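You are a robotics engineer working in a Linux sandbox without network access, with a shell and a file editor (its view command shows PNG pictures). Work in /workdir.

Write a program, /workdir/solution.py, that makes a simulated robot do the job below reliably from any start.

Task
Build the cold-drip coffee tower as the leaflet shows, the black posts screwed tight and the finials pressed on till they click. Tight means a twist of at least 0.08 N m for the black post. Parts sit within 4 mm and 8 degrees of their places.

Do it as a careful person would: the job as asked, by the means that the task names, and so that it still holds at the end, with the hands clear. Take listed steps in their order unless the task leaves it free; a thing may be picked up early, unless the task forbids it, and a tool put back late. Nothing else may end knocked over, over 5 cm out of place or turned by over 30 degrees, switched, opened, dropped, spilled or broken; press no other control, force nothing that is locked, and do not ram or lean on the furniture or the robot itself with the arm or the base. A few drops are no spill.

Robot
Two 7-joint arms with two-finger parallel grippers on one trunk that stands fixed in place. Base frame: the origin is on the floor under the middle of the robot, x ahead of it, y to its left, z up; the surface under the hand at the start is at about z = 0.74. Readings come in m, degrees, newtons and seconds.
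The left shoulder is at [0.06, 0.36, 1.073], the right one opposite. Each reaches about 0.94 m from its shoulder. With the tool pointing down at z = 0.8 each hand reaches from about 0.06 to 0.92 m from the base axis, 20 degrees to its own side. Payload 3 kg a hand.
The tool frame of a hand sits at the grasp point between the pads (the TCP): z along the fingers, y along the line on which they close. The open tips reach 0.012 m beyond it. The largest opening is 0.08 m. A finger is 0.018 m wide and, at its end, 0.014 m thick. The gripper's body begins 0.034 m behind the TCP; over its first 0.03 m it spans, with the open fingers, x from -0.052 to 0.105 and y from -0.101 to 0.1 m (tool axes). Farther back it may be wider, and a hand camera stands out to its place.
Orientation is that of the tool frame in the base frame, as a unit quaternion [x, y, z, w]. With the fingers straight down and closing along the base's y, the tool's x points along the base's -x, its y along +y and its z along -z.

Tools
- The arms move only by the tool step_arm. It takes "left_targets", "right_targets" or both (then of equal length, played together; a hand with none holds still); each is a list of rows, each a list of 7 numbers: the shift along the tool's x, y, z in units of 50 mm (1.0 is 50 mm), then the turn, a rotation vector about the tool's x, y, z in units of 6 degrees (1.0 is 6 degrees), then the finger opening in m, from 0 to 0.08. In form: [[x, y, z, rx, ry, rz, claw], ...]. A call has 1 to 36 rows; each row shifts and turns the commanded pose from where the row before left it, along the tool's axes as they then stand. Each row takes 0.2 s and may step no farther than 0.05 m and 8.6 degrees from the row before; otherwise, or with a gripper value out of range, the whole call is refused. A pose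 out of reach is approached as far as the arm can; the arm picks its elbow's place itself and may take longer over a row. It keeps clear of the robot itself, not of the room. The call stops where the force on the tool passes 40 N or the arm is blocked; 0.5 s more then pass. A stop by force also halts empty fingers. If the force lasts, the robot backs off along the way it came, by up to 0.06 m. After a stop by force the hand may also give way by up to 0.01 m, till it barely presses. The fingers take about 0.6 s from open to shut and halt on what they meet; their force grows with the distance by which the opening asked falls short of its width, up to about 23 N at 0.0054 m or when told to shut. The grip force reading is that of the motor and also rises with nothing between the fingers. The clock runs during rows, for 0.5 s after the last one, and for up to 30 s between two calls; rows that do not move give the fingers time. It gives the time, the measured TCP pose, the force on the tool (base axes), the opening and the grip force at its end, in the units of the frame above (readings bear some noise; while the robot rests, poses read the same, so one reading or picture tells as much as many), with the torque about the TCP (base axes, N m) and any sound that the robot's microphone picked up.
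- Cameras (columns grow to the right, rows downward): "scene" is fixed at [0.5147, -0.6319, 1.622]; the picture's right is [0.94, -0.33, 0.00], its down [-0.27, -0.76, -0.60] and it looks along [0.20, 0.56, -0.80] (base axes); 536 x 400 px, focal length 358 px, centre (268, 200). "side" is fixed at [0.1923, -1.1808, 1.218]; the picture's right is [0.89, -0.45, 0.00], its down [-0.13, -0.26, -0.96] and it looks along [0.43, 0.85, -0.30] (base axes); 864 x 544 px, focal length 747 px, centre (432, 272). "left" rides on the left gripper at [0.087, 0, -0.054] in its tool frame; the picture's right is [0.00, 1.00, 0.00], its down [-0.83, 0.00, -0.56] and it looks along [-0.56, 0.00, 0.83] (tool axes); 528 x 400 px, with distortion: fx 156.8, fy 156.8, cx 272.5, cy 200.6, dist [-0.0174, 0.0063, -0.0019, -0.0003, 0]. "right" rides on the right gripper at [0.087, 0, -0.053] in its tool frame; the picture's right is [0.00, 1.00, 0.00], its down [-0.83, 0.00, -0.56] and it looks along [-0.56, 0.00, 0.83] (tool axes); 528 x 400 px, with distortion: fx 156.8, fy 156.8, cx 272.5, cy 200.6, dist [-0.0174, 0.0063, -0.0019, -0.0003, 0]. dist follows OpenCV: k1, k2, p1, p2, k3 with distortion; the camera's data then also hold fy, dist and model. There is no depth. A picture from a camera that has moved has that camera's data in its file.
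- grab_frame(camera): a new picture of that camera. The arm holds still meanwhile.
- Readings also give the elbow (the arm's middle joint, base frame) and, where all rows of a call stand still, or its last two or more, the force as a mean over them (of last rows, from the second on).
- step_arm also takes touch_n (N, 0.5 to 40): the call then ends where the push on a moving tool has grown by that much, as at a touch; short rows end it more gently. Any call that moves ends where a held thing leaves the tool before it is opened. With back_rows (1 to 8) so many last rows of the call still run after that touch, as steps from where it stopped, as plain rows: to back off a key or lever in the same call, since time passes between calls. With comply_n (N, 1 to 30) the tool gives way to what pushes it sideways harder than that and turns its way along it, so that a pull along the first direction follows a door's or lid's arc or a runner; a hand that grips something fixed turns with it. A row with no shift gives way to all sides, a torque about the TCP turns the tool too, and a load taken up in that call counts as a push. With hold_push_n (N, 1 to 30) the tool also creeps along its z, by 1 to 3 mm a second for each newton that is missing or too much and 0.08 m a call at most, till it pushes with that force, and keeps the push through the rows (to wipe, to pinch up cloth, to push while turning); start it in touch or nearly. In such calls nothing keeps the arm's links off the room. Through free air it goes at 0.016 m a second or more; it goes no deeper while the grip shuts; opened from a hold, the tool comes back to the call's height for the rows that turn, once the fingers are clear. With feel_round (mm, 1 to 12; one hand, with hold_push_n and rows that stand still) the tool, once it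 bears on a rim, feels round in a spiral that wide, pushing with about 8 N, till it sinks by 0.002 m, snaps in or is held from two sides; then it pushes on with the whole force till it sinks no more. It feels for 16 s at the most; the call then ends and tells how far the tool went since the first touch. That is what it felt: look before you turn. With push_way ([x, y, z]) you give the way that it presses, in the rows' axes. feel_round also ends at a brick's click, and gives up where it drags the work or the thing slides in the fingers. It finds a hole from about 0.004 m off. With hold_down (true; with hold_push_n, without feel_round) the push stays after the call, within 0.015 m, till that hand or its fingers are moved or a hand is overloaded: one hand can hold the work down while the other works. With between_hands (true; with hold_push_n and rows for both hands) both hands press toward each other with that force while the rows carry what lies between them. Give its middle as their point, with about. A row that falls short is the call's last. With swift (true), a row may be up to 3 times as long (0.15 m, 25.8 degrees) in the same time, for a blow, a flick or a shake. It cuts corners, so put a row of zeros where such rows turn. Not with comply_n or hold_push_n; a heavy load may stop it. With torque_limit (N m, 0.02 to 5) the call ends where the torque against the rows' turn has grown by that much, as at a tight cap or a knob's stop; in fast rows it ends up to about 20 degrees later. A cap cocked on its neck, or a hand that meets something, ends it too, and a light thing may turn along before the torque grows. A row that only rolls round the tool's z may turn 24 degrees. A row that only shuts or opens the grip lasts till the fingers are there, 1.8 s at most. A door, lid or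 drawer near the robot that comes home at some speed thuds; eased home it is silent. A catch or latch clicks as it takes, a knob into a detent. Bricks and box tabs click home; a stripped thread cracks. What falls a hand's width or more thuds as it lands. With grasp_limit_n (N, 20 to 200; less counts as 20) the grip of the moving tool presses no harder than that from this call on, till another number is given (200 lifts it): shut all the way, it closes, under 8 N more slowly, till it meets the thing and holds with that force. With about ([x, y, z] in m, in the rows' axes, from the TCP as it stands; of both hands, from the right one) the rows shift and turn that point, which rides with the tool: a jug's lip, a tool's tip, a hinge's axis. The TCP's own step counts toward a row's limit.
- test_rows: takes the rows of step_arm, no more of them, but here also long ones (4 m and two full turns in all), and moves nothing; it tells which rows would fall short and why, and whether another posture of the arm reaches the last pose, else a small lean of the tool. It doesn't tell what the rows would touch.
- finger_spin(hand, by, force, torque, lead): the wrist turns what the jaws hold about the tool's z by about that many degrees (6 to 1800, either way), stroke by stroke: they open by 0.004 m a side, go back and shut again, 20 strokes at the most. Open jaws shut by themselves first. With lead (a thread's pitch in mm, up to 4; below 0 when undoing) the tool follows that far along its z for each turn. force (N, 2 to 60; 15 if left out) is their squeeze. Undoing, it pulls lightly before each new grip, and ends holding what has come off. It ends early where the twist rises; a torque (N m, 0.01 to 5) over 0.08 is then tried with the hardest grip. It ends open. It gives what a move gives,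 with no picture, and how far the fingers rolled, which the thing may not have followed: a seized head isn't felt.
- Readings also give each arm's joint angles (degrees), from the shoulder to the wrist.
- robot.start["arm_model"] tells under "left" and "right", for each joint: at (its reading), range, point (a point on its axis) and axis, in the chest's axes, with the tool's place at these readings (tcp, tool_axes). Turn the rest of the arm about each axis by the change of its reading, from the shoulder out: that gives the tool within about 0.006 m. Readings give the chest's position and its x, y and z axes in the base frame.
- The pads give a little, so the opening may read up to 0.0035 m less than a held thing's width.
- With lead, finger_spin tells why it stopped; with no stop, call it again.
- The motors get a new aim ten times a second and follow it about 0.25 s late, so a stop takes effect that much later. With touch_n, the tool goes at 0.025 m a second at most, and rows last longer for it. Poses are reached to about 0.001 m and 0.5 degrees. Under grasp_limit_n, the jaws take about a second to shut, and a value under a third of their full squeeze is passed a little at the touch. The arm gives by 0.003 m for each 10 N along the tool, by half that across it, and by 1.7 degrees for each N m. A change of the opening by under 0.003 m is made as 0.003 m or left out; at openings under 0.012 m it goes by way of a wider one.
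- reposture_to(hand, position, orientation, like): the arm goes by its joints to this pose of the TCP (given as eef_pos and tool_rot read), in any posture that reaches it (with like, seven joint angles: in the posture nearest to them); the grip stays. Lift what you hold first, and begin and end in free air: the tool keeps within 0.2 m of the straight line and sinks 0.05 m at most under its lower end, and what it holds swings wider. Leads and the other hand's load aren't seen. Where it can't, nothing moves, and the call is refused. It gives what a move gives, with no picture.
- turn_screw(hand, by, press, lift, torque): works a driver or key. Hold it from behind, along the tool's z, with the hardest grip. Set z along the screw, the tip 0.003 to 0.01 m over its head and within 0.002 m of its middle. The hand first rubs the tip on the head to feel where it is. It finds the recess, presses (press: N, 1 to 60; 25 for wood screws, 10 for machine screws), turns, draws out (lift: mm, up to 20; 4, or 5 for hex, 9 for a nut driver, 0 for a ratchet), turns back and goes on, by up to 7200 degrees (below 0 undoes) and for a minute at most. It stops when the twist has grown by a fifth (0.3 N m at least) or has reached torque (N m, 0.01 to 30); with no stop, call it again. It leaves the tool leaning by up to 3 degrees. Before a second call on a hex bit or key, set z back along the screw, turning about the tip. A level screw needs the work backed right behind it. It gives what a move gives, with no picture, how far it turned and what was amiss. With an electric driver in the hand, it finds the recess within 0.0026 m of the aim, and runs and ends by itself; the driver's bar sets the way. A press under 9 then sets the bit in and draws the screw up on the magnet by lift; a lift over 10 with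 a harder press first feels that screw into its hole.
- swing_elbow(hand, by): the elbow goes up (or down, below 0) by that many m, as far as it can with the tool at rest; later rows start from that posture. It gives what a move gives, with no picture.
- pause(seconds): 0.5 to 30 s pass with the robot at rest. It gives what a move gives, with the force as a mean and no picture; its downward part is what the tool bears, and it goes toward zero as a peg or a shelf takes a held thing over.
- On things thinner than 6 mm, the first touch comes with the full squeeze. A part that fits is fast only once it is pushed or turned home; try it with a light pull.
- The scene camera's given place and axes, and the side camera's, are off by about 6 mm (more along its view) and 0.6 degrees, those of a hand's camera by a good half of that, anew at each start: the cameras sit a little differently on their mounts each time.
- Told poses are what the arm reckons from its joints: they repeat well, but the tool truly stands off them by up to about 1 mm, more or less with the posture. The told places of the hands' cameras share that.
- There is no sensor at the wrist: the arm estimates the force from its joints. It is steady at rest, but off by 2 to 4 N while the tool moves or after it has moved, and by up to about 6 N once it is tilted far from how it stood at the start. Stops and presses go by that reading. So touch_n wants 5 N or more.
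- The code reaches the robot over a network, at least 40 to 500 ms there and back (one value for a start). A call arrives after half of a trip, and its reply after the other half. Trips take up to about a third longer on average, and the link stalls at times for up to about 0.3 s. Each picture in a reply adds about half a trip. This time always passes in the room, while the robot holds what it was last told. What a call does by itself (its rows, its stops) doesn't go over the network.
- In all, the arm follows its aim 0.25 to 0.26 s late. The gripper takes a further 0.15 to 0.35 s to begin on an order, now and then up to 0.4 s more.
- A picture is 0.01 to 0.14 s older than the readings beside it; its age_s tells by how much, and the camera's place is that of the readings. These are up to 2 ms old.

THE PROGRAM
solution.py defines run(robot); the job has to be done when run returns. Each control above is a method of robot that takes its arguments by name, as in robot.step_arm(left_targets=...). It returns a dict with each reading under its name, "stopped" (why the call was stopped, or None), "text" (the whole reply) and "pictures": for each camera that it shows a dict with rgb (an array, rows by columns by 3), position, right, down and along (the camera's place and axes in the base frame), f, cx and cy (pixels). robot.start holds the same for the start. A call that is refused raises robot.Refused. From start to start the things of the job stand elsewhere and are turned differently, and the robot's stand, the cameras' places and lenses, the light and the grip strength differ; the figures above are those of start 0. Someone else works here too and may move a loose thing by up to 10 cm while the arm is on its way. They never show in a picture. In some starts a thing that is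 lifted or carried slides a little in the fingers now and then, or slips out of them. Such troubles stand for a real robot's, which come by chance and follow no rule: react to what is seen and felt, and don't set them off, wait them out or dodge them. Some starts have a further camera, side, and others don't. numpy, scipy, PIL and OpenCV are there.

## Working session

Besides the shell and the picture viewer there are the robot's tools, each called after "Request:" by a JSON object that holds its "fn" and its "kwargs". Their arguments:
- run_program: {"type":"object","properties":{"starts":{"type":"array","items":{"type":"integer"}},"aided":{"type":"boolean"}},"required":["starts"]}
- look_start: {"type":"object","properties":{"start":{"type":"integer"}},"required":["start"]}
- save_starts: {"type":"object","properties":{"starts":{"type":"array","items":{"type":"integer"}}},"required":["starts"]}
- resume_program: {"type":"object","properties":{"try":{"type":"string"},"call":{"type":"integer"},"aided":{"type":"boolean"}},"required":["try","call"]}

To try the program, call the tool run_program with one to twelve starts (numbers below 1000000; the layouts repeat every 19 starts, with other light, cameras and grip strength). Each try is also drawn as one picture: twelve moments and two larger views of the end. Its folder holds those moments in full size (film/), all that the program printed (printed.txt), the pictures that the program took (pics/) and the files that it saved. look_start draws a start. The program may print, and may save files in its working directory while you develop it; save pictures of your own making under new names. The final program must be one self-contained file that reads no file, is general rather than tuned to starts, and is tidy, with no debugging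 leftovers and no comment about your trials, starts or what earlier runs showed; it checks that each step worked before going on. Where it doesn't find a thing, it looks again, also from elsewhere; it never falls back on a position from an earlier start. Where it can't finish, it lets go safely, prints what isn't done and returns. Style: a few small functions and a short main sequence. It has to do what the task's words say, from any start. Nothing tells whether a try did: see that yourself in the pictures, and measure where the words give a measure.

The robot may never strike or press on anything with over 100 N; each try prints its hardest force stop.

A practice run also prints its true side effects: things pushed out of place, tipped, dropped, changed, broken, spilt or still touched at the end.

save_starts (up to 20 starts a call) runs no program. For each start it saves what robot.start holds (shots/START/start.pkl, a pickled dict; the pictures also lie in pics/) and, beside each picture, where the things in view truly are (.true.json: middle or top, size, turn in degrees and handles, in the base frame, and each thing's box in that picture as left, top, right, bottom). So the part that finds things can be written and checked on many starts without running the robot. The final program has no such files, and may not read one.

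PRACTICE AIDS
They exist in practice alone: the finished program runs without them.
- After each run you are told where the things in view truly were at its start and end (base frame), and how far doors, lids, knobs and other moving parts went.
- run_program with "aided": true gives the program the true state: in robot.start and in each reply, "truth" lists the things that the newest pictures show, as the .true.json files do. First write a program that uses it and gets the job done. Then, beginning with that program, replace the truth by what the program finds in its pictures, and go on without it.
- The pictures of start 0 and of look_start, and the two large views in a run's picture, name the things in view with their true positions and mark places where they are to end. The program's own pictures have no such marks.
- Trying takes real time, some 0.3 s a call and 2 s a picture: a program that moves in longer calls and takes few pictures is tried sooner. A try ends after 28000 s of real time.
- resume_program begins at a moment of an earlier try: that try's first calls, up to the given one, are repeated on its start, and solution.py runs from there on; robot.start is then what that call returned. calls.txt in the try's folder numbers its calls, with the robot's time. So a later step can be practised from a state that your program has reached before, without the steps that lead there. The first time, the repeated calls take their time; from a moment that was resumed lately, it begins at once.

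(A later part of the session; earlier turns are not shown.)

```bash
cd /workdir && cat src/a_head.py src/b_shapes.py
```

```text
"""Builds the cold-drip coffee tower with two arms and their hand cameras.

Parts are found by their outlines and colours, and measured by fitting their known shapes to the
edges in close pictures. Each part is looked at before it is gripped, in the hand, and in its place.
Lengths are in metres and angles in degrees, except for the shapes, which are drawn in millimetres.
"""
import itertools
import math
from collections import namedtuple
from dataclasses import dataclass

import cv2
import numpy as np
from scipy import ndimage, signal
from scipy.spatial.transform import Rotation

MM = 0.001
UP = np.array([0.0, 0.0, 1.0])
TABLE = 0.74


# ---------------------------------------------------------------- geometry

def turn(vector):
    """The rotation matrix of a rotation vector given in degrees."""
    return Rotation.from_rotvec(np.radians(vector)).as_matrix()


def turn_of(matrix):
    return np.degrees(Rotation.from_matrix(matrix).as_rotvec())


def unit(vector):
    return vector / np.linalg.norm(vector)


def heading(angle):
    return np.array([math.cos(math.radians(angle)), math.sin(math.radians(angle)), 0.0])


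def bearing(vector):
    return math.degrees(math.atan2(vector[1], vector[0]))


def wrap(angle, period=360.0):
    return (angle + period / 2) % period - period / 2


def gap(a, b):
    """The horizontal distance of two points."""
    return math.hypot(a[0] - b[0], a[1] - b[1])


def at_height(point, z):
    return np.array([point[0], point[1], z])


class Pose:
    """A place p and a rotation R; a @ b is b, given in a's axes, as seen from outside."""

    def __init__(self, p, R=None):
        self.p = np.array(p, float)
        self.R = np.eye(3) if R is None else np.array(R, float)

    def __matmul__(self, other):
        return Pose(self.p + self.R @ other.p, self.R @ other.R)

    def inverse(self):
        return Pose(-self.R.T @ self.p, self.R.T)

    def apply(self, points):
        return np.asarray(points) @ self.R.T + self.p

    def shifted(self, by):
        return Pose(self.p + by, self.R)

    def nudged(self, change):
        """Shifted by change[:3] and turned by change[3:], both in its own axes."""
        return self @ Pose(change[:3], turn(change[3:]))

    @property
    def yaw(self):
        return bearing(self.R[:, 0])

    @property
    def lean(self):
        return math.degrees(math.acos(np.clip(self.R[2, 2], -1, 1)))


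def upright(p, yaw=0.0):
    return Pose(p, turn(UP * yaw))


# ---------------------------------------------------------------- shapes
# A shape yields the points of its outline and their tangents as seen from an eye, in its own axes:
# the origin is in the middle of its underside, and z points up.

POST_CIRCLE = 0.064
CORNERS = (0, 120, 240)
Outline = namedtuple('Outline', 'points tangents dark_line')


def joined(outlines):
    return Outline(*(np.concatenate(column) for column in zip(*outlines)))


def circle(radius, z, dark_line=False):
    angle = np.linspace(0, 2 * np.pi, int(np.clip(radius * 2600, 20, 120)), endpoint=False)
    c, s = np.cos(angle), np.sin(angle)
    return Outline(np.c_[radius * c, radius * s, 0 * c + z], np.c_[-s, c, 0 * c],
                   np.full(len(c), dark_line))


def chosen(outline, keep):
    return Outline(*(column[keep] for column in outline))


class Turned:
    """A solid of revolution: its profile (radius, height) from the bottom up, and its visible rings."""

    def __init__(self, profile, rings=(), glass=False):
        self.profile = np.array(profile, float) * MM
        self.rings = np.array(rings, float).reshape(-1, 2) * MM
        self.glass = glass
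        self.radius, self.height = self.profile.max(0)

    def outline(self, eye):
        rings = [circle(r, z, self.glass) for r, z in self.rings]
        if self.glass:
            return joined(rings)
        whole = joined(rings + self.silhouette(eye))
        return chosen(whole, ~self.hides(whole.points, eye))

    def silhouette(self, eye):
        corners = np.vstack([[0, self.profile[0, 1]], self.profile, [0, self.height]])
        sides = np.diff(corners, axis=0)
        normals = sides[:, ::-1] * [1, -1] / np.linalg.norm(sides, axis=1, keepdims=True)
        pieces = []
        for (r, z), below, above in zip(self.profile, normals, normals[1:]):
            if below[0] * above[1] > below[1] * above[0]:
                rim = circle(r, z)
                sight = np.c_[rim.points[:, :2] @ eye[:2] / r - r, eye[2] - rim.points[:, 2]]
                pieces.append(chosen(rim, (sight @ below) * (sight @ above) < 0))
        for start, side, (out, up) in zip(corners, sides, normals):
            count = int(np.linalg.norm(side) / 0.002)
            cosine = (start[0] - up * (eye[2] - start[1]) / out) / math.hypot(*eye[:2]) if out > 0.1 else 9
            if count and abs(cosine) < 1:
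                run = start + np.outer((np.arange(count) + 0.5) / count, side)
                for sign in (-1, 1):
                    way = heading(bearing(eye) + sign * math.degrees(math.acos(cosine)))
                    pieces.append(Outline(np.outer(run[:, 0], way) + np.outer(run[:, 1], UP),
                                          np.tile(side[0] * way + side[1] * UP, (count, 1)),
                                          np.zeros(count, bool)))
        return pieces

    def hides(self, points, eye):
        """Which of the points the solid covers."""
        hidden = np.zeros(len(points), bool)
        ray = eye - points
        nearest = -np.sum(points[:, :2] * ray[:, :2], 1) / (np.sum(ray[:, :2] ** 2, 1) + 1e-12)
        rise = np.where(np.abs(ray[:, 2]) < 1e-9, 1e-9, ray[:, 2])
        for (r0, z0), (r1, z1) in zip(self.profile, self.profile[1:]):
            if z1 - z0 > MM:
                ends = (np.array([[z0 + 0.0003], [z1 - 0.0003]]) - points[:, 2]) / rise
                first, last = np.maximum(ends.min(0), 0), np.minimum(ends.max(0), 1)
                spot = points + np.clip(nearest, first, last)[:, None] * ray
                hidden |= (first < last) & (np.hypot(spot[:, 0], spot[:, 1]) < min(r0, r1) - 0.0003)
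        return hidden

    def hulls(self):
        """Point sets whose convex hulls cover the solid."""
        rims = [circle(r, z).points for r, z in self.profile]
        return [np.vstack(pair) for pair in zip(rims, rims[1:])]


class Shelf:
    """A ring with three arms, each with a hole at its end."""
    glass = False
    radius, height, hub, bore, arm, eyelet = 0.0768, 0.010, 0.040, 0.0248, 0.0126, 0.005

    def __init__(self):
        ring = circle(self.hub, 0)
        angles = np.degrees(np.arctan2(ring.points[:, 1], ring.points[:, 0]))
        edges = [chosen(ring, np.abs(wrap(angles, 120)) > 33)]
        end = circle(self.arm, 0)
        arm = [chosen(end, end.points[:, 0] > 0)]
        for sign in (-1, 1):
            run = np.arange(-0.016, 0, 0.002)
            arm.append(Outline(np.c_[run, 0 * run + sign * self.arm, 0 * run],
                               np.tile([-sign, 0.0, 0.0], (len(run), 1)), np.zeros(len(run), bool)))
        holes = [circle(self.bore, self.height)]
        for corner in CORNERS:
            place = upright(POST_CIRCLE * heading(corner), corner)
            edges.append(moved(joined(arm), place))
            holes.append(moved(circle(self.eyelet, self.height), place))
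        self.edge, self.holes = joined(edges), joined(holes)

    def outline(self, eye):
        outward = np.cross(self.edge.tangents, UP)
        far = np.sum(outward * (eye - self.edge.points), 1) < 0
        points = self.edge.points + np.outer(far, UP) * self.height
        return joined([self.edge._replace(points=points), self.holes])

    def hides(self, points, eye):
        share = (self.height / 2 - points[:, 2]) / (eye[2] - points[:, 2])
        spot = points + share[:, None] * (eye - points)
        radius = np.hypot(spot[:, 0], spot[:, 1])
        aside = radius * np.abs(np.sin(np.radians(wrap(np.degrees(np.arctan2(spot[:, 1], spot[:, 0])), 120))))
        solid = (radius < self.hub + 0.004) | (aside < self.arm + 0.003) & (radius < self.radius + 0.003)
        return (share > 0) & solid

    def hulls(self):
        feet = [circle(self.hub, 0).points]
        for corner in CORNERS:
            end = circle(self.arm, 0).points
            feet.append(np.vstack([end, end + POST_CIRCLE * heading(corner)]))
        return [np.vstack([foot, foot + UP * self.height]) for foot in feet]


class Group:
    """Shapes at fixed poses to each other."""

    def __init__(self, members):
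        self.members = members
        self.height = max(pose.p[2] + shape.height for shape, pose in members)

    def outline(self, eye):
        outlines = [moved(shape.outline(pose.inverse().apply(eye)), pose) for shape, pose in self.members]
        whole = joined(outlines)
        owner = np.repeat(np.arange(len(outlines)), [len(outline.points) for outline in outlines])
        seen = np.ones(len(owner), bool)
        for number, (shape, pose) in enumerate(self.members):
            if not shape.glass:
                back = pose.inverse()
                seen &= (owner == number) | ~shape.hides(back.apply(whole.points), back.apply(eye))
        return chosen(whole, seen)


def moved(outline, pose):
    return Outline(pose.apply(outline.points), outline.tangents @ pose.R.T, outline.dark_line)


def on_corners(shape, z):
    return [(shape, Pose(POST_CIRCLE * heading(corner) + UP * z)) for corner in CORNERS]


DISC = Turned([(84, 0), (84, 18), (82, 20)])
STUD = Turned([(2.7, 0), (2.7, 11), (1.8, 12)])
STUDS = Group(on_corners(STUD, DISC.height))
SHAPES = {
    'base': Group([(DISC, Pose([0, 0, 0]))] + STUDS.members),
    'shelf': Shelf(),
    'black post': Turned([(7.9, 0), (7.9, 104), (4.1, 104), (4.1, 126.7), (2.8, 128)]),
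    'brass post': Turned([(7.9, 0), (7.9, 86), (4, 86), (4, 104.8), (2.8, 106)]),
    'finial': Turned([(9.7, 0), (9.7, 16), (5, 20), (2, 21)]),
    'filter': Turned([(20, 0), (20, 6), (2.4, 6), (2.4, 37.5), (6, 37.5), (6, 49)]),
    'sprinkler': Turned([(24.5, 0), (24.5, 6), (28.6, 6), (28.6, 15)], rings=[(23.8, 15)]),
    'lid': Turned([(21, 0), (21, 6), (28, 6), (28, 15), (27, 16)], rings=[(4.5, 15)]),
    'needle': Turned([(1, 0), (3.8, 12), (3.8, 107), (9, 107), (9, 123)]),
    'carafe': Turned([(38, 0), (38, 54), (24, 70), (24, 88)], rings=[(22.8, 88.7), (37.2, 53.7)], glass=True),
    'cup': Turned([(24.2, 0), (24.2, 14), (29, 14), (29, 60)], rings=[(27.8, 60.6)], glass=True),
    'flask': Turned([(24.2, 0), (24.2, 14), (36, 14), (36, 71), (26, 80), (26, 96)],
                    rings=[(24.8, 96.7), (35, 71.2)], glass=True),
}
```

```bash
cd /workdir && cat src/c_vision.py src/d_search.py src/e_hand.py
```

```text
# ---------------------------------------------------------------- pictures and fitting

Fit = namedtuple('Fit', 'pose support camera')


def sample(image, uv):
    flat = uv.reshape(-1, uv.shape[-2], 2).astype(np.float32)
    values = cv2.remap(image, flat, None, cv2.INTER_LINEAR, borderMode=cv2.BORDER_REPLICATE)
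    return values.reshape(uv.shape[:-1] + image.shape[2:])


def told_camera(picture):
    return Pose(picture['position'], np.array([picture['right'], picture['down'], picture['along']]).T)


def finger_hulls(opening):
    """Point sets, in the tool's axes, that enclose the fingers."""
    hulls = []
    for side in (-1, 1):
        for levels in (((0.0125, 0.0095, 0, 0.014), (-0.010, 0.0100, 0, 0.016)),
                       ((-0.010, 0.0100, 0, 0.016), (-0.045, 0.0125, 0, 0.028))):
            hulls.append(np.array([(x, side * (opening / 2 + y), z) for z, half, *span in levels
                                   for x in (-half, half) for y in span]))
    return hulls


class View:
    """A hand camera's picture, balanced so that the table is grey, with the gripper masked out."""

    def __init__(self, picture, mount, tool, opening):
        self.picture, self.camera, self.tool = picture, told_camera(picture) @ mount, tool
        rgb = picture['rgb'].astype(np.float32)
        self.free = np.zeros(rgb.shape[:2], np.uint8)
        self.free[2:int(0.8 * len(rgb)), 2:-2] = 1
        self.cover([tool.apply(hull) for hull in finger_hulls(opening)])
        pixels = rgb[::3, ::3][self.free[::3, ::3] > 0]
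        light = pixels.mean(1)
        plain = pixels[(light > np.percentile(light, 50)) & (np.ptp(pixels, axis=1) < 0.25 * light)]
        self.rgb = rgb / np.median(plain if len(plain) > 200 else pixels, 0).clip(20)
        red, green, blue = cv2.split(self.rgb ** 2)
        self.tones = cv2.merge([(red + green + blue) / 3, 1.3 * (red - blue), 1.3 * (green - blue)])

    def cover(self, hulls):
        """Masks what lies behind the convex hulls of these point sets."""
        for hull in hulls:
            corners = cv2.convexHull(np.round(self.project(hull).clip(-5000, 5000)).astype(np.int32))
            cv2.fillConvexPoly(self.free, corners, 0)
            cv2.polylines(self.free, [corners], True, 0, 3)

    def project(self, points, camera=None):
        camera, lens = camera or self.camera, self.picture
        local = (points - camera.p) @ camera.R
        depth = np.maximum(local[..., 2], 1e-3)
        x, y = (local[..., 0] / depth).clip(-4, 4), (local[..., 1] / depth).clip(-4, 4)
        k1, k2, p1, p2, k3 = lens.get('dist', np.zeros(5))
        r = np.minimum(x * x + y * y, 5)
        gain = 1 + r * (k1 + r * (k2 + r * k3))
        u = x * gain + 2 * p1 * x * y + p2 * (r + 2 * x * x)
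        v = y * gain + 2 * p2 * x * y + p1 * (r + 2 * y * y)
        return np.stack([u * lens['f'] + lens['cx'], v * lens.get('fy', lens['f']) + lens['cy']], -1)

    def sees(self, uv):
        u = np.clip(uv[..., 0] + 0.5, 0, self.free.shape[1] - 1).astype(int)
        v = np.clip(uv[..., 1] + 0.5, 0, self.free.shape[0] - 1).astype(int)
        return self.free[v, u] > 0

    def edges(self, uv, normals, dark_line, reach):
        """For each point, the offset along its normal of the best edge within reach, and its strength."""
        steps = np.arange(-reach - 2.5, reach + 2.6, 0.5)
        across = uv[:, None] + steps[:, None] * normals[:, None]
        along = (normals[:, ::-1] * [1, -1])[:, None]
        tones = sum(sample(self.tones, across + shift * along) for shift in (-1, 0, 1)) / 3
        slope = np.linalg.norm(ndimage.gaussian_filter1d(tones, 1.4, axis=1, order=1), axis=2) * 2
        trough = ndimage.gaussian_filter1d(tones[..., 0], 2.2, axis=1, order=2) * 8
        level = np.sqrt(ndimage.gaussian_filter1d(tones[..., 0], 5, axis=1) + 0.003)
        level *= 2 * (level + 0.12)
        strength = np.where(dark_line[:, None], trough, slope)
        left, middle, right = strength[:, :-2], strength[:, 1:-1], strength[:, 2:]
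        peaks = (middle >= left) & (middle > right) & (np.abs(steps[1:-1]) <= reach)
        contrast = np.where(peaks & self.sees(across[:, 1:-1]), middle / level[:, 1:-1], 0).clip(0)
        best = np.argmax(np.sqrt(contrast) * np.exp(-0.7 * (steps[1:-1] / reach) ** 2), 1)
        pick = np.arange(len(uv)), best
        bend = np.minimum(left[pick] - 2 * middle[pick] + right[pick], -1e-9)
        return steps[1:-1][best] + np.clip(0.25 * (left[pick] - right[pick]) / bend, -0.5, 0.5), contrast[pick]


def match(shape, pose, view, camera, reach):
    """The visible outline points, their image normals, the edges found for them and their weights."""
    outline = shape.outline(pose.inverse().apply(camera.p))
    uv = view.project(pose.apply(outline.points), camera)
    ahead = view.project(pose.apply(outline.points + 1e-4 * outline.tangents), camera) - uv
    seen = view.sees(uv)
    if not seen.any():
        return None
    normals = ahead[seen, ::-1] * [1, -1]
    normals /= np.linalg.norm(normals, axis=1, keepdims=True) + 1e-12
    offset, contrast = view.edges(uv[seen], normals, outline.dark_line[seen], reach)
    weight = np.clip((contrast - 0.02) / 0.06, 0, 1)
    return outline.points[seen], normals, uv[seen] + offset[:, None] * normals, weight


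def fit(shape, pose, views, play, reaches=(8, 5, 3, 2, 2), camera_play=np.zeros(6)):
    """Moves a shape onto its edges in the views.

    play tells how far the pose may be off, along and about its own axes (0 locks an axis), and
    camera_play the same for the camera's mount. support is the share of the outline that was found.
    """
    scale = np.r_[play, camera_play]
    loose = np.flatnonzero(scale)
    state, support = np.zeros(len(loose)), 0.0

    def placed(values):
        change = np.zeros(12)
        change[loose] = values * scale[loose]
        return pose.nudged(change[:6]), Pose([0, 0, 0]).nudged(change[6:])

    def misses(values, matches):
        now, mount = placed(values)
        return np.concatenate([np.sum((view.project(now.apply(points), view.camera @ mount) - found) * normals, 1)
                               for view, (points, normals, found, _) in matches])

    for reach in reaches:
        now, mount = placed(state)
        matches = [(view, m) for view in views if (m := match(shape, now, view, view.camera @ mount, reach))]
        if not matches:
            break
        weight = np.concatenate([m[3] for _, m in matches])
        miss = misses(state, matches)
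        slope = np.array([(misses(state + 1e-3 * axis, matches) - miss) / 1e-3 for axis in np.eye(len(loose))])
        slope, step = slope.reshape(len(loose), len(miss)).T, np.zeros(len(loose))
        for tolerance in np.geomspace(reach, 0.2 * reach, 6):
            trust = weight / (1 + ((miss + slope @ step) / tolerance) ** 2) ** 2
            step = -np.linalg.solve(slope.T * trust @ slope + np.eye(len(loose)), slope.T * trust @ miss + state)
        state = state + step
        support = float(np.mean(weight * np.exp(-0.5 * ((miss + slope @ step) / 0.7) ** 2)))
    now, mount = placed(state)
    return Fit(now, support, mount)


# ---------------------------------------------------------------- searching

CELL = 0.002
RACK = 0.012
COUNTS = {'base': 1, 'shelf': 2, 'brass post': 3, 'black post': 3, 'needle': 1, 'lid': 1, 'finial': 3,
          'flask': 1, 'carafe': 1, 'cup': 1, 'sprinkler': 1, 'filter': 1}
CORES = {'base': 0.084, 'shelf': 0.04, 'black post': 0.012, 'brass post': 0.012, 'needle': 0.02, 'lid': 0.028,
         'finial': 0.01, 'flask': 0.034, 'carafe': 0.036, 'cup': 0.027, 'sprinkler': 0.027, 'filter': 0.019}
RACKED = ('black post', 'brass post', 'needle')

# What gives a part away: (feature, height over the table, inner radius, outer radius, weight).
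SIGNS = {
    'base': [('wood', 16, 0, 78, 0.8), ('rim', 16, 81, 86, 0.4)],
    'shelf': [('wood', 10, 28, 37, 0.9), ('wood', 10, 0, 14, -0.8), ('rim', 10, 23, 27, 0.3)],
    'black post': [('black', z, 0, 4, 0.35) for z in (50, 88, 115)] + [('black', 88, 20, 24, -0.6)],
    'brass post': [('brass', z, 0, 4, 0.35) for z in (30, 60, 88)],
    'needle': [('brass', 127, 0, 6, 0.9), ('brass', 88, 0, 6, -0.3), ('wood', 10, 10, 16, 0.4)],
    'lid': [('wood', 16, 8, 24, 0.8), ('wood', 16, 38, 42, -1.0), ('rim', 16, 26, 30, 0.4)],
    'finial': [('brass', 10, 0, 6, 1.1), ('brass', 10, 20, 26, -1.0), ('wood', 10, 18, 26, -0.6)],
    'flask': [('rim', 97, 23, 27, 0.8), ('rim', 72, 33, 37, 0.6)],
    'carafe': [('rim', 88, 21, 25, 0.8), ('rim', 54, 35, 39, 0.6)],
    'cup': [('rim', 60, 26, 30, 1.0), ('rim', 10, 20, 25, 0.4)],
    'sprinkler': [('rim', 16, 22, 30, 1.4), ('wood', 16, 0, 24, -1.0)],
    'filter': [('rim', 5, 18, 22, 0.9), ('rim', 46, 4, 8, 0.7), ('wood', 5, 0, 18, -1.0)],
}


def ramp(value, low, high):
    return np.clip((value - low) / (high - low), 0, 1)


def colours(rgb):
    """How much the pixels look like wood, brass, black plastic and bare table."""
    red, green, blue = np.moveaxis(rgb, -1, 0)
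    warmth, gold = (red - green) / (red + 0.05), (green - blue) / (red + 0.05)
    brass = ramp(gold, 0.2, 0.34) * ramp(warmth, -0.02, 0.04)
    return {'wood': ramp(warmth, 0.07, 0.14) * (1 - brass), 'brass': brass, 'black': ramp(red, 0.3, 0.17),
            'table': ramp(red, 0.5, 0.7) * ramp(np.abs(warmth), 0.12, 0.07)}


class Map:
    """What the views show on level planes over a rectangle of the table."""

    def __init__(self, views, low, high):
        self.views, self.layers = views, {}
        self.grid = np.stack(np.meshgrid(np.arange(low[0], high[0], CELL), np.arange(low[1], high[1], CELL),
                                         [0.0], indexing='ij'), -1)[:, :, 0].astype(np.float32)

    def layer(self, height):
        if height not in self.layers:
            points = self.grid + (UP * (TABLE + height * MM)).astype(np.float32)
            total, sums = 1e-3, {}
            for view in self.views:
                uv = cv2.resize(view.project(points[::4, ::4]), None, fx=4, fy=4)
                uv = np.roll(uv, (-1, -1), (0, 1))[:points.shape[0], :points.shape[1]]
                weight = view.sees(uv) * (0.3 ** 2 / np.sum((points - view.camera.p.astype(np.float32)) ** 2, 2)) ** 3
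                rgb = sample(view.rgb, uv)
                light = np.log(cv2.GaussianBlur(rgb.mean(2), (0, 0), 0.7) + 0.1)
                slope = cv2.Sobel(light, -1, 0, 1, scale=1 / 8) + 1j * cv2.Sobel(light, -1, 1, 0, scale=1 / 8)
                features = dict(colours(rgb), rim=slope ** 2 / (np.abs(slope) ** 2 + 0.02 ** 2))
                sums = {name: sums.get(name, 0) + weight * value for name, value in features.items()}
                total = total + weight
            self.layers[height] = {name: value / total for name, value in sums.items()}
        return self.layers[height]

    def score(self, kind):
        total = 0
        for feature, height, inner, outer, weight in SIGNS[kind]:
            span = np.arange(-math.ceil(outer * MM / CELL), math.ceil(outer * MM / CELL) + 1) * CELL / MM
            offsets = span[:, None] + 1j * span
            ring = (np.abs(offsets) >= inner) & (np.abs(offsets) <= outer)
            kernel = ring * (np.exp(-2j * np.angle(offsets)) if feature == 'rim' else 1) / ring.sum()
            total = total + weight * signal.fftconvolve(self.layer(height)[feature], kernel, 'same').real
        return total

    def peaks(self, kind, allowed, count):
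        """The likeliest places for this kind of part, with their scores."""
        score = np.where(allowed, self.score(kind), 0)
        tops = np.argwhere((score == ndimage.maximum_filter(score, 11)) & (score > 0.15))
        tops = sorted(map(tuple, tops), key=lambda top: -score[top])[:count]
        return [(self.grid[top].astype(float), float(score[top])) for top in tops]

    def table_edges(self):
        """The table's front edge and its right and left ends."""
        labels, _ = ndimage.label(ndimage.binary_opening(self.layer(0)['table'] > 0.4, iterations=4))
        top = labels == np.argmax(np.bincount(labels[labels > 0]))
        rows, columns = np.flatnonzero(top.sum(1) * CELL > 0.3), np.flatnonzero(top.sum(0) * CELL > 0.12)
        return self.grid[rows[0], 0, 0], self.grid[0, columns[0], 1], self.grid[0, columns[-1], 1]


def nearest_views(views, point, count):
    seeing = [view for view in views if view.sees(view.project(point))]
    return sorted(seeing, key=lambda view: np.linalg.norm(view.camera.p - point))[:count]


def measure(kind, place, views, play=0.005):
    """Fits a part that stands near this place."""
    views = nearest_views(views, place, 4)
    yaws = {'base': range(0, 120, 5), 'shelf': range(0, 120, 15)}.get(kind, [0])
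    loose = [play, play, 0, 0, 0, 5 if len(yaws) > 1 else 0]
    if kind == 'base':
        place = fit(DISC, Pose(place), views, loose[:5] + [0]).pose.p
        yaws = [max(yaws, key=lambda yaw: fit(STUDS, upright(place, yaw), views, np.zeros(6), [2]).support)]
    return max((fit(SHAPES[kind], upright(place, yaw), views, loose, (4, 3, 2, 2)) for yaw in yaws),
               key=lambda result: result.support)


def search(chart, kind, count, others, bounds):
    """The poses of up to count parts of a kind, best first, that keep clear of the other (kind, pose)."""
    x, y = chart.grid[..., 0], chart.grid[..., 1]
    allowed = (x > bounds[0] - 0.03) & (x < bounds[0] + 0.52) & (y > bounds[1])
    for other, pose in others:
        allowed &= np.hypot(x - pose.p[0], y - pose.p[1]) > CORES[other] + CORES[kind]
    found = []
    peaks = chart.peaks(kind, allowed, count + 3)
    for place, score in peaks:
        if score > peaks[min(count, len(peaks)) - 1][1] - 0.3:
            result = measure(kind, at_height(place, TABLE + RACK * (kind in RACKED)), chart.views)
            found.append((score + result.support, result.pose))
    found.sort(key=lambda entry: -entry[0])
    return [pose for merit, pose in found[:count] if merit > 0.9]


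# ---------------------------------------------------------------- the arms

OPEN = 0.08
FLANGE, WRIST_OFFSET, UPPER_ARM, FOREARM = 0.207, 0.088, 0.3266, 0.3928
REST_JOINTS = [0, 11, 0, 70, 0, 100, 0]


class Trouble(Exception):
    """A step went wrong."""


def tool_pose(point, yaw, pitch=0.0):
    """Fingers down, the camera behind them as seen along yaw, and the tips pitched along yaw."""
    return Pose(point, turn(UP * yaw) @ turn([0, -pitch, 0]) @ np.diag([-1.0, 1.0, -1.0]))


def tool_yaw(pose):
    return bearing(pose.R[:, 1]) - 90


def eased(length):
    """The shares of a move at the ends of its rows, for a length in full steps."""
    steps = np.ones(max(1, math.ceil(length)))
    if length > 1.5:
        steps = np.r_[0.5, steps[1:], 0.5]
    return np.cumsum(steps) / steps.sum()


class Hand:
    def __init__(self, robot, side):
        self.robot, self.side, self.sign = robot, side, 1 if side == 'left' else -1
        self.shoulder = np.add(robot.start['chest position'], [0.06, 0.36 * self.sign, 0])
        self.rest = tool_pose([0.68, 0.36, 1.2] if side == 'left' else [0.68, -0.42, 1.2], 0)
        self.mount = Pose([0, 0, 0])
        self.claw = OPEN
        self.load = None
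        self.heard = ''
        self.read(robot.start)

    def read(self, reply):
        self.reply = reply
        self.pose = Pose(reply[f'{self.side}_eef_pos'], Rotation.from_quat(reply[f'{self.side}_tool_rot']).as_matrix())
        self.opening = reply[f'{self.side}_opening']
        self.force = np.array(reply[f'{self.side}_force'])
        self.joints = reply[f'{self.side}_joint angles']
        self.heard += str(reply.get('heard', ''))
        return reply['stopped']

    def azimuth(self, point):
        return bearing(point - self.shoulder)

    def twist(self, pose):
        """The angle of the last joint, which ranges from -209 to 119."""
        return wrap((tool_yaw(pose) - self.azimuth(pose.p)) * self.sign + 45) - 45

    def facing(self, point, twist):
        """The pose, fingers down, with this twist of the last joint."""
        return tool_pose(point, self.azimuth(point) + twist * self.sign)

    def wrist(self, pose):
        axis = pose.R[:, 2]
        flange = pose.p - FLANGE * axis
        return flange - WRIST_OFFSET * unit(flange - self.shoulder - (flange - self.shoulder) @ axis * axis)

    def spare_reach(self, pose):
        return UPPER_ARM + FOREARM - np.linalg.norm(self.wrist(pose) - self.shoulder)

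    def bend(self, pose):
        """The angle between the forearm and the fingers."""
        line = self.wrist(pose) - self.shoulder
        span = np.linalg.norm(line)
        corner = math.acos(min(1, (FOREARM ** 2 + span ** 2 - UPPER_ARM ** 2) / (2 * FOREARM * span)))
        return math.degrees(math.acos(line @ pose.R[:, 2] / span) - corner) - 12

    def reaches(self, pose):
        return self.spare_reach(pose) > 0.002 and -197 < self.twist(pose) < 107 and self.bend(pose) > 0

    def drawn_in(self, pose):
        """The pose, drawn toward the shoulder till it is within reach."""
        while self.spare_reach(pose) < 0.004:
            pose = pose.shifted(-0.003 * heading(self.azimuth(pose.p)))
        return pose

    def between(self, start, end, step):
        """The poses of the rows from start to end, turning the way that the wrist can go."""
        spin = (self.twist(end) - self.twist(start)) * self.sign + wrap(self.azimuth(end.p) - self.azimuth(start.p))
        tilt = turn_of(start.R.T @ turn(-UP * spin) @ end.R)
        length = max(np.linalg.norm(end.p - start.p) / step, math.hypot(spin, np.linalg.norm(tilt)) / 7.8)
        return [Pose(start.p + share * (end.p - start.p), turn(UP * spin * share) @ start.R @ turn(tilt * share))
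                for share in eased(length)]

    def move(self, *stations, step=0.045, **options):
        """Goes through the poses and tells why it was stopped, if it was."""
        path = [self.pose]
        for station in stations:
            path += self.between(path[-1], station, step)
        steps = [before.inverse() @ after for before, after in zip(path, path[1:])]
        steps = [s for s in steps[:-1] if np.linalg.norm(s.p) + np.linalg.norm(turn_of(s.R)) > 1e-6] + steps[-1:]
        rows = [[*map(float, s.p / 0.05), *map(float, turn_of(s.R) / 6), float(self.claw)] for s in steps]
        for first in range(0, len(rows), 36):
            if self.read(self.robot.step_arm(**{f'{self.side}_targets': rows[first:first + 36]}, **options)):
                break
        return self.reply['stopped']

    def go(self, *stations):
        """Moves through free air and makes sure of arriving."""
        for _ in range(3):
            if self.move(*stations):
                raise Trouble(f'the {self.side} arm was stopped: {self.reply["stopped"]}')
            miss = self.pose.inverse() @ stations[-1]
            if np.linalg.norm(miss.p) < 0.002 and miss.lean < 1 and abs(miss.yaw) < 1:
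                return
            stations = stations[-1:]
        raise Trouble(f'the {self.side} arm does not get to {stations[-1].p.round(3)}')

    def straighten(self):
        """Brings the elbow back up, in the rest pose."""
        orientation = Rotation.from_matrix(self.rest.R).as_quat()
        self.read(self.robot.reposture_to(hand=self.side, position=self.rest.p.tolist(),
                                          orientation=orientation.tolist(), like=REST_JOINTS))

    def rise(self, by):
        self.go(self.pose.shifted(UP * by))

    def grip(self, opening):
        self.claw = float(np.clip(opening, 0, OPEN))
        self.read(self.robot.step_arm(**{f'{self.side}_targets': [[0.0] * 6 + [self.claw]]}))

    def look(self):
        picture = self.robot.grab_frame(camera=self.side)['pictures'][self.side]
        return View(picture, self.mount, self.pose, self.opening)
```

```bash
cd /workdir && cat src/f_plan.py; cat src/xexp1.py src/zdev.py
```

```text
# ---------------------------------------------------------------- planning grips and ways

# height: of the TCP over the part's underside; width: the opening that holds it;
# entry: how far over its seat the part first meets the tower; rest: how far over it it comes to rest.
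Grip = namedtuple('Grip', 'height width entry rest', defaults=[0.0])
GRIPS = {
    'base': Grip(0.035, 0.0055, 0.0),
    'black post': Grip(0.100, 0.0151, 0.012, 0.004),
    'carafe': Grip(0.090, 0.0475, 0.004),
    'shelf': Grip(0.0135, 0.0155, 0.024),
    'cup': Grip(0.052, 0.0576, 0.014),
    'filter': Grip(0.051, 0.0119, 0.057),
    'sprinkler': Grip(0.019, 0.0562, 0.006),
    'brass post': Grip(0.080, 0.0151, 0.014),
    'finial': Grip(0.016, 0.0187, 0.009, 0.001),
    'flask': Grip(0.094, 0.0515, 0.014),
    'lid': Grip(0.019, 0.0536, 0.006),
    'needle': Grip(0.1205, 0.0173, 0.107),
}
THREEFOLD = ('base', 'shelf')
UPRIGHT_ONLY = ('shelf', 'filter', 'carafe')
PITCHES = (0, -7, -14, -21, -28, -35, -42, -49)
FAIR = 5.0
Plan = namedtuple('Plan', 'cost hand take put')
NO_PLAN = Plan(np.inf, None, None, None)
Room = namedtuple('Room', 'columns back left')


@dataclass(eq=False)
class Part:
    kind: str
    pose: Pose
    move_before: int = -1


def columns_of(kind, pose):
    """Upright cylinders (x, y, radius, top) that enclose a part."""
    if kind in THREEFOLD:
        hub, end = ((0.084, 0.020), (0.003, 0.032)) if kind == 'base' else ((0.042, 0.010), (0.015, 0.010))
        return [(*pose.p[:2], hub[0], pose.p[2] + hub[1])] + [
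            (*pose.apply(POST_CIRCLE * heading(corner))[:2], end[0], pose.p[2] + end[1]) for corner in CORNERS]
    return [(*pose.p[:2], radius, pose.p[2] + z) for radius, z in SHAPES[kind].profile[1:]]


def box_points(xs, ys, z):
    return [(x, y, z) for x in np.linspace(*xs, 2 + int((xs[1] - xs[0]) / 0.008))
            for y in np.linspace(*ys, 2 + int((ys[1] - ys[0]) / 0.008))]


PALM = np.array(box_points((-0.028, 0.020), (-0.101, 0.101), -0.034)
                + box_points((-0.052, -0.036), (-0.101, 0.101), -0.043)
                + box_points((0.028, 0.036), (-0.101, 0.101), -0.043)
                + box_points((0.044, 0.105), (-0.022, 0.022), -0.034)
                + [(x, y, -0.09) for x in (-0.052, 0.036) for y in np.linspace(-0.104, 0.104, 21)])


def arm_balls(hand, pose):
    """Balls (x, y, z, radius) that fill the wrist and the forearm, which bulges toward the other arm."""
    wrist = hand.wrist(pose)
    back = unit(hand.shoulder + UP * 0.12 - wrist)
    inward = hand.sign * unit(np.cross(back, pose.R[:, 2]))
    balls = [(*pose.apply([0, 0, -z]), 0.046) for z in (0.13, 0.17, 0.21, 0.25)]
    for along in np.arange(-0.04, 0.4, 0.04):
        for aside in np.linspace(0, np.interp(along, [-0.04, 0, 0.06, 0.22], [0.01, 0.08, 0.08, 0]), 3):
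            balls.append((*(wrist + along * back + aside * inward), 0.053))
    return np.array(balls)


def clearance(hand, pose, room, opening=None):
    """How near the palm and forearm, and with an opening the fingers, come to anything."""
    fingers = [] if opening is None else [
        (x, side * (opening / 2 + y), z) for x in (-0.01, 0, 0.01) for side in (-1, 1)
        for z, thick in ((0.012, 0.014), (-0.02, 0.02)) for y in (0, thick)]
    balls = arm_balls(hand, pose)
    points = np.vstack([pose.apply(np.vstack([PALM, *fingers])), balls[:, :3]])
    radii = np.r_[np.zeros(len(PALM) + len(fingers)), balls[:, 3]]
    columns = room.columns[room.columns[:, 3] > points[:, 2].min() - 0.05]
    aside = np.hypot(points[:, :1] - columns[:, 0], points[:, 1:2] - columns[:, 1]) - columns[:, 2]
    above = points[:, 2:] - columns[:, 3]
    things = np.where((aside > 0) & (above > 0), np.hypot(aside, above), np.maximum(aside, above)).min(1, initial=1)
    back = max(room.back, pose.p[0] + 0.03)
    walls = np.minimum(0.88 * (back - points[:, 0]) + 0.47 * (points[:, 2] - TABLE), room.left - points[:, 1])
    return min(np.min(things - radii), np.min(walls - radii) / 8 + 0.012, points[:len(PALM), 2].min() - TABLE)


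def holds(kind, pitch):
    """The part's possible poses in the tool's axes."""
    point, yaws = UP * GRIPS[kind].height, [0]
    if kind == 'shelf':
        point, yaws = point - heading(0) * (Shelf.hub + Shelf.bore) / 2, [90, -90]
    return [tool_pose(point, yaw, pitch).inverse() for yaw in yaws]


def awkwardness(hand, tool, room, opening=None):
    """The cost of a tool pose: for passing near things, for a twisted wrist and for a stretched arm."""
    free, spare = clearance(hand, tool, room, opening), hand.spare_reach(tool)
    return (50 * max(0, 0.02 - free) + 2500 * max(0, 0.004 - free) + 0.3 * (hand.twist(tool) / 150) ** 2
            + 5 * max(0, 0.04 - spare) + 400 * max(0, 0.009 - spare) + max(0, 15 - hand.bend(tool)) / 10)


def best_pose(hand, kind, pose, held, lift, room, opening=None):
    """The cost and the tool pose of the best way to hold a part at this pose."""
    yaws = CORNERS if kind == 'shelf' else range(0, 360, 10)
    tools = [pose @ upright([0, 0, 0], yaw) @ held.inverse() for yaw in yaws]
    return min(((awkwardness(hand, tool, room, opening), tool) for tool in tools
                if hand.reaches(tool) and hand.reaches(tool.shifted(UP * lift))),
               key=lambda option: option[0], default=(np.inf, None))


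def plan_carry(hand, part, target, room, entry=0.0, pitches=PITCHES):
    """The cheapest way for this hand to take the part and to set it down at the target, if there is one."""
    best = NO_PLAN
    for pitch in pitches:
        for held in holds(part.kind, pitch):
            if best.cost > abs(pitch) / 12:
                taking, take = best_pose(hand, part.kind, part.pose, held, 0.03, room, GRIPS[part.kind].width + 0.018)
                putting, put = best_pose(hand, part.kind, target, held, entry + 0.012, room) if target else (0, None)
                best = min(best, Plan(taking + putting + abs(pitch) / 12, hand, take, put), key=lambda plan: plan.cost)
    return best


def travel_height(start, end, columns, hang):
    """A height of the TCP at which the hand, with a load that hangs this far, clears all on its way."""
    aside = distances(columns, start, end) - columns[:, 2]
    needs = np.where(aside < 0.11, columns[:, 3] + hang, np.where(aside < 0.15, columns[:, 3] - 0.02, 0))
    return max(needs.max(), TABLE + hang) + 0.015


def distances(points, start, end):
    """The horizontal distances of points from the stretch between start and end."""
    way, offsets = (end - start)[:2], points[:, :2] - start[:2]
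    share = np.clip(offsets @ way / (way @ way + 1e-12), 0, 1)
    return np.linalg.norm(offsets - np.outer(share, way), axis=1)


def grid_around(point, reach, step):
    """Places on the table around a point, the nearest first."""
    span = np.arange(-reach, reach + step / 2, step)
    return sorted((np.array([point[0] + x, point[1] + y, TABLE]) for x in span for y in span),
                  key=lambda place: gap(place, point))

def _run(robot):
    bench=Bench(robot); rng=np.random.default_rng(1)
    def things(): return [Part(NAME[t['name']],tpose(t) if NAME[t['name']] in THREEFOLD else Pose(tpose(t).p)) for t in robot.truth if t['name'] in NAME]
    P=things(); bench.base=[p for p in P if p.kind=='base'][0]; bench.parts=[p for p in P if p is not bench.base]
    bl=sorted(bench.of_kind('black post'),key=lambda p:p.pose.p[0]); bench.holders=[(*(2*bl[1].pose.p-bl[0].pose.p)[:2],.008,.88)]
    bench.walls=max(p.pose.p[0] for p in P)+.04,.55
    def true(kind,near):
        c=[t for t in robot.truth if NAME.get(t['name'])==kind]
        return min(c,key=lambda t:np.linalg.norm(tpose(t).p-near)) if c else None
    order=list(bench.parts); bad=set(); n=0
    while robot.clock<430:
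        rng.shuffle(order)
        for part in sorted(order,key=lambda p:p.kind in LEFT_HANDED):
            if part in bad or robot.clock>430: continue
            hand=bench.hand_for(part.kind); g=GRIPS[part.kind]
            plan=plan_carry(hand,part,None,bench.room([part]),0,[0])
            if plan.cost>2: continue
            hand.claw=min(OPEN,g.width+.02); travel(bench,hand,plan.take.shifted(UP*(SHAPES[part.kind].height-g.height+.03))); hand.look()
            t=true(part.kind,part.pose.p)
            if t is None or gap(tpose(t).p,part.pose.p)>.008 or t['tilt']>2: print('not there',part.kind,t and (t['centre'],t['tilt'])); bad.add(part); continue
            tool=plan.take.shifted(at_height(tpose(t).p-part.pose.p,0)); part.pose=part.pose.shifted(tool.p-plan.take.p)
            hand.move(tool,step=.01); hand.grip(0); w=hand.opening; n+=1; rel=hand.pose.p-part.pose.p; tr=[]
            top=hand.drawn_in(tool.shifted(UP*.2)); side=hand.drawn_in(top.shifted([-.05,-.15*hand.sign,0]))
            for name,st,step in(('lift',[tool.shifted(UP*.03)],.015),('up',[top],.045),('side',[side,top],.045),('down',[tool.shifted(UP*.045)],.045)):
                why=hand.move(*st,step=step); t=true(part.kind,hand.pose.p-rel)
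                tr.append('%s z%.0f op%.1f %s t%s'%(name,(hand.pose.p[2]-tool.p[2])*1e3,hand.opening*1e3,(tpose(t).p+rel-hand.pose.p)*1e3 if t else None,t and t['tilt']))
                if why or abs(hand.opening-w)>.003: break
            hand.look(); t=true(part.kind,hand.pose.p-rel); d=tpose(t).p+rel-hand.pose.p if t else np.ones(3)
            if np.linalg.norm(d)>.002 or t['tilt']>2 or why: print('EVENT lift',n,'%.0fs'%robot.clock,part.kind,'w%.1f'%(w*1e3),'|'.join(tr),'final',d*1e3,t and (t['tilt'],t['centre'],t['foot_top_z']),'from',part.pose.p*1e3,'pic',len(REC['pics'])-1)
            else: print('fine',n,part.kind)
            if hand.opening>.003 and np.linalg.norm(d)<.04:
                hand.move(tool.shifted(UP*.045-at_height(d,0))); hand.move(tool.shifted(-d-UP*.002),step=.005,touch_n=8)
            hand.grip(min(OPEN,g.width+.012)); hand.rise(SHAPES[part.kind].height-g.height+.035)
            t=true(part.kind,part.pose.p)
            if t and t['tilt']<2 and (part.kind not in RACKED or gap(tpose(t).p,part.pose.p)<.005): part.pose=tpose(t) if part.kind=='shelf' else Pose(tpose(t).p)
            else: bad.add(part)


# ================================================================ development harness
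import sys, pickle, time, traceback
np.set_printoptions(precision=1, suppress=True, linewidth=200)
NAME={'tower base':'base','three-armed shelf':'shelf','brass finial':'finial','ceramic filter':'filter','sprinkler plate':'sprinkler','flask lid':'lid','drip needle':'needle','small carafe':'carafe','grounds cup':'cup','water flask':'flask','black post':'black post','brass post':'brass post'}
REC={'pics':[],'fits':[],'truth':[],'states':{},'arms':[]}
class Proxy:
    def __init__(s,r): s.r=r; s.start=r.start; s.Refused=r.Refused; s.n=0; s.truth=r.start.get('truth',[]); s.clock=0
    def __getattr__(s,name):
        def call(**kw):
            rep=getattr(s.r,name)(**kw); s.n+=1; s.clock=rep.get('clock',s.clock)
            if 'truth' in rep: s.truth=rep['truth'] if isinstance(rep['truth'],list) else rep['truth'].get('things',[])
            if name=='grab_frame':
                REC['pics'].append(dict(rep['pictures'][kw['camera']],call=s.n,side=kw['camera'],truth=s.truth)); rep['pictures'][kw['camera']]['no']=len(REC['pics'])-1
            else:
                REC['arms'].append((s.n,s.clock,name,*[np.r_[rep[a+'_eef_pos'],rep[a+'_tool_rot'],rep[a+'_elbow'],rep[a+'_joint angles'],rep[a+'_force'],rep[a+'_ft_torque'],rep[a+'_opening'],rep[a+'_grip_force']] for a in('left','right')]))
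                extra={k:v for k,v in rep.items() if not k.startswith(('left','right','chest')) and k not in('text','clock','pictures','truth','stopped','taken')}
                why=rep['stopped']
                if why and 'as much as was asked' in why: why=None
                if why or extra: print('   #%d %.0fs'%(s.n,s.clock),name,(why or '')[:150],extra)
            return rep
        return call
def tpose(t):
    p=np.array([*t['centre'][:2],t['foot_top_z'][0]]); k=NAME[t['name']]
    if k=='shelf': p-=0.016*heading(t['yaw']+90)
    return upright(p,t['yaw']+90)
def vs_truth(kind,pose):
    c=[t for t in PX.truth if NAME.get(t['name'])==kind]
    if not c: return ''
    t=min(c,key=lambda t:np.linalg.norm(tpose(t).p-pose.p)); q=tpose(t)
    if np.linalg.norm(q.p-pose.p)>0.04: return ''
    return 'err %s tilt %s'%((pose.p-q.p)*1e3,t['tilt'])+(' yaw %.1f'%wrap(pose.yaw-q.yaw,120) if kind in('base','shelf') else '')
_fit=fit
def fit(shape,pose,views,*a,**k):
    r=_fit(shape,pose,views,*a,**k)
    if len(views)==1: REC['fits'].append((views[0].picture['no'],pickle.dumps(shape_key(shape)),(pose.p,pose.R),(r.pose.p,r.pose.R),r.support))
    return r
def shape_key(shape):
    if isinstance(shape,Group): return [(shape_key(s),(p.p,p.R)) for s,p in shape.members]
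    return [k for k,v in dict(SHAPES,DISC=DISC,STUD=STUD).items() if v is shape][0]
_view=View.__init__
def _vinit(s,picture,mount,tool,opening):
    _view(s,picture,mount,tool,opening); REC['pics'][picture['no']].update(tool=(tool.p,tool.R),open=opening,mount=(mount.p,mount.R))
View.__init__=_vinit
def note(tag,kind,*a):
    h='#%d %.0fs %s %s'%(PX.n,PX.clock,tag,kind)
    if a and isinstance(a[0],Fit):
        d=a[1].inverse()@a[0].pose
        print(h,'pic',len(REC['pics'])-1,'sup %.2f'%a[0].support,'moved',d.p*1e3,turn_of(d.R),vs_truth(kind,a[2] if len(a)>2 else a[0].pose))
    elif a and isinstance(a[0],Hand):
        hd=a[0]; print(h,'f',hd.force,'open %.1f'%(hd.opening*1e3),'height %.1f'%(a[1]*1e3))
    elif a and isinstance(a[0],Plan):
        p=a[0]; print('=====',h,'cost %.2f'%p.cost,p.hand.side,*(('take',p.take.p*1e3,'yaw %.0f'%tool_yaw(p.take),'put',p.put.p*1e3,'yaw %.0f pitch %.0f'%(wrap(tool_yaw(p.put)),180-p.put.lean)) if p.take and p.put else ()))
    elif a and isinstance(a[0],Bench):
        b=a[0]; REC['states']['survey']=dict(edges=b.edges,parts=[(p.kind,p.pose.p,p.pose.R) for p in [b.base]+b.parts]); print(h,np.array(b.edges)*1e3,[(hd.mount.p*1e3,turn_of(hd.mount.R)) for hd in (b.left,b.right)])
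        for p in [b.base]+b.parts: print('     ',p.kind,p.pose.p*1e3,'%.0f'%p.pose.yaw,vs_truth(p.kind,p.pose))
    else: print(h,*a)
_run=run
def run(robot):
    global PX
    out=sys.stdout; sys.stdout=open('log.txt','w',buffering=1); PX=Proxy(robot); t0=time.time()
    try: _run(PX)
    except Exception: traceback.print_exc(file=sys.stdout); print('FAILED',traceback.format_exc().split('\n')[-2][:150],file=out)
    finally:
        print('wall %.0f sim %.0f calls %d'%(time.time()-t0,PX.clock,PX.n))
        for p in REC['pics']: p['rgb']=cv2.imencode('.png',np.asarray(p['rgb']))[1]
        pickle.dump(REC,open('rec.pkl','wb')); sys.stdout=out
```

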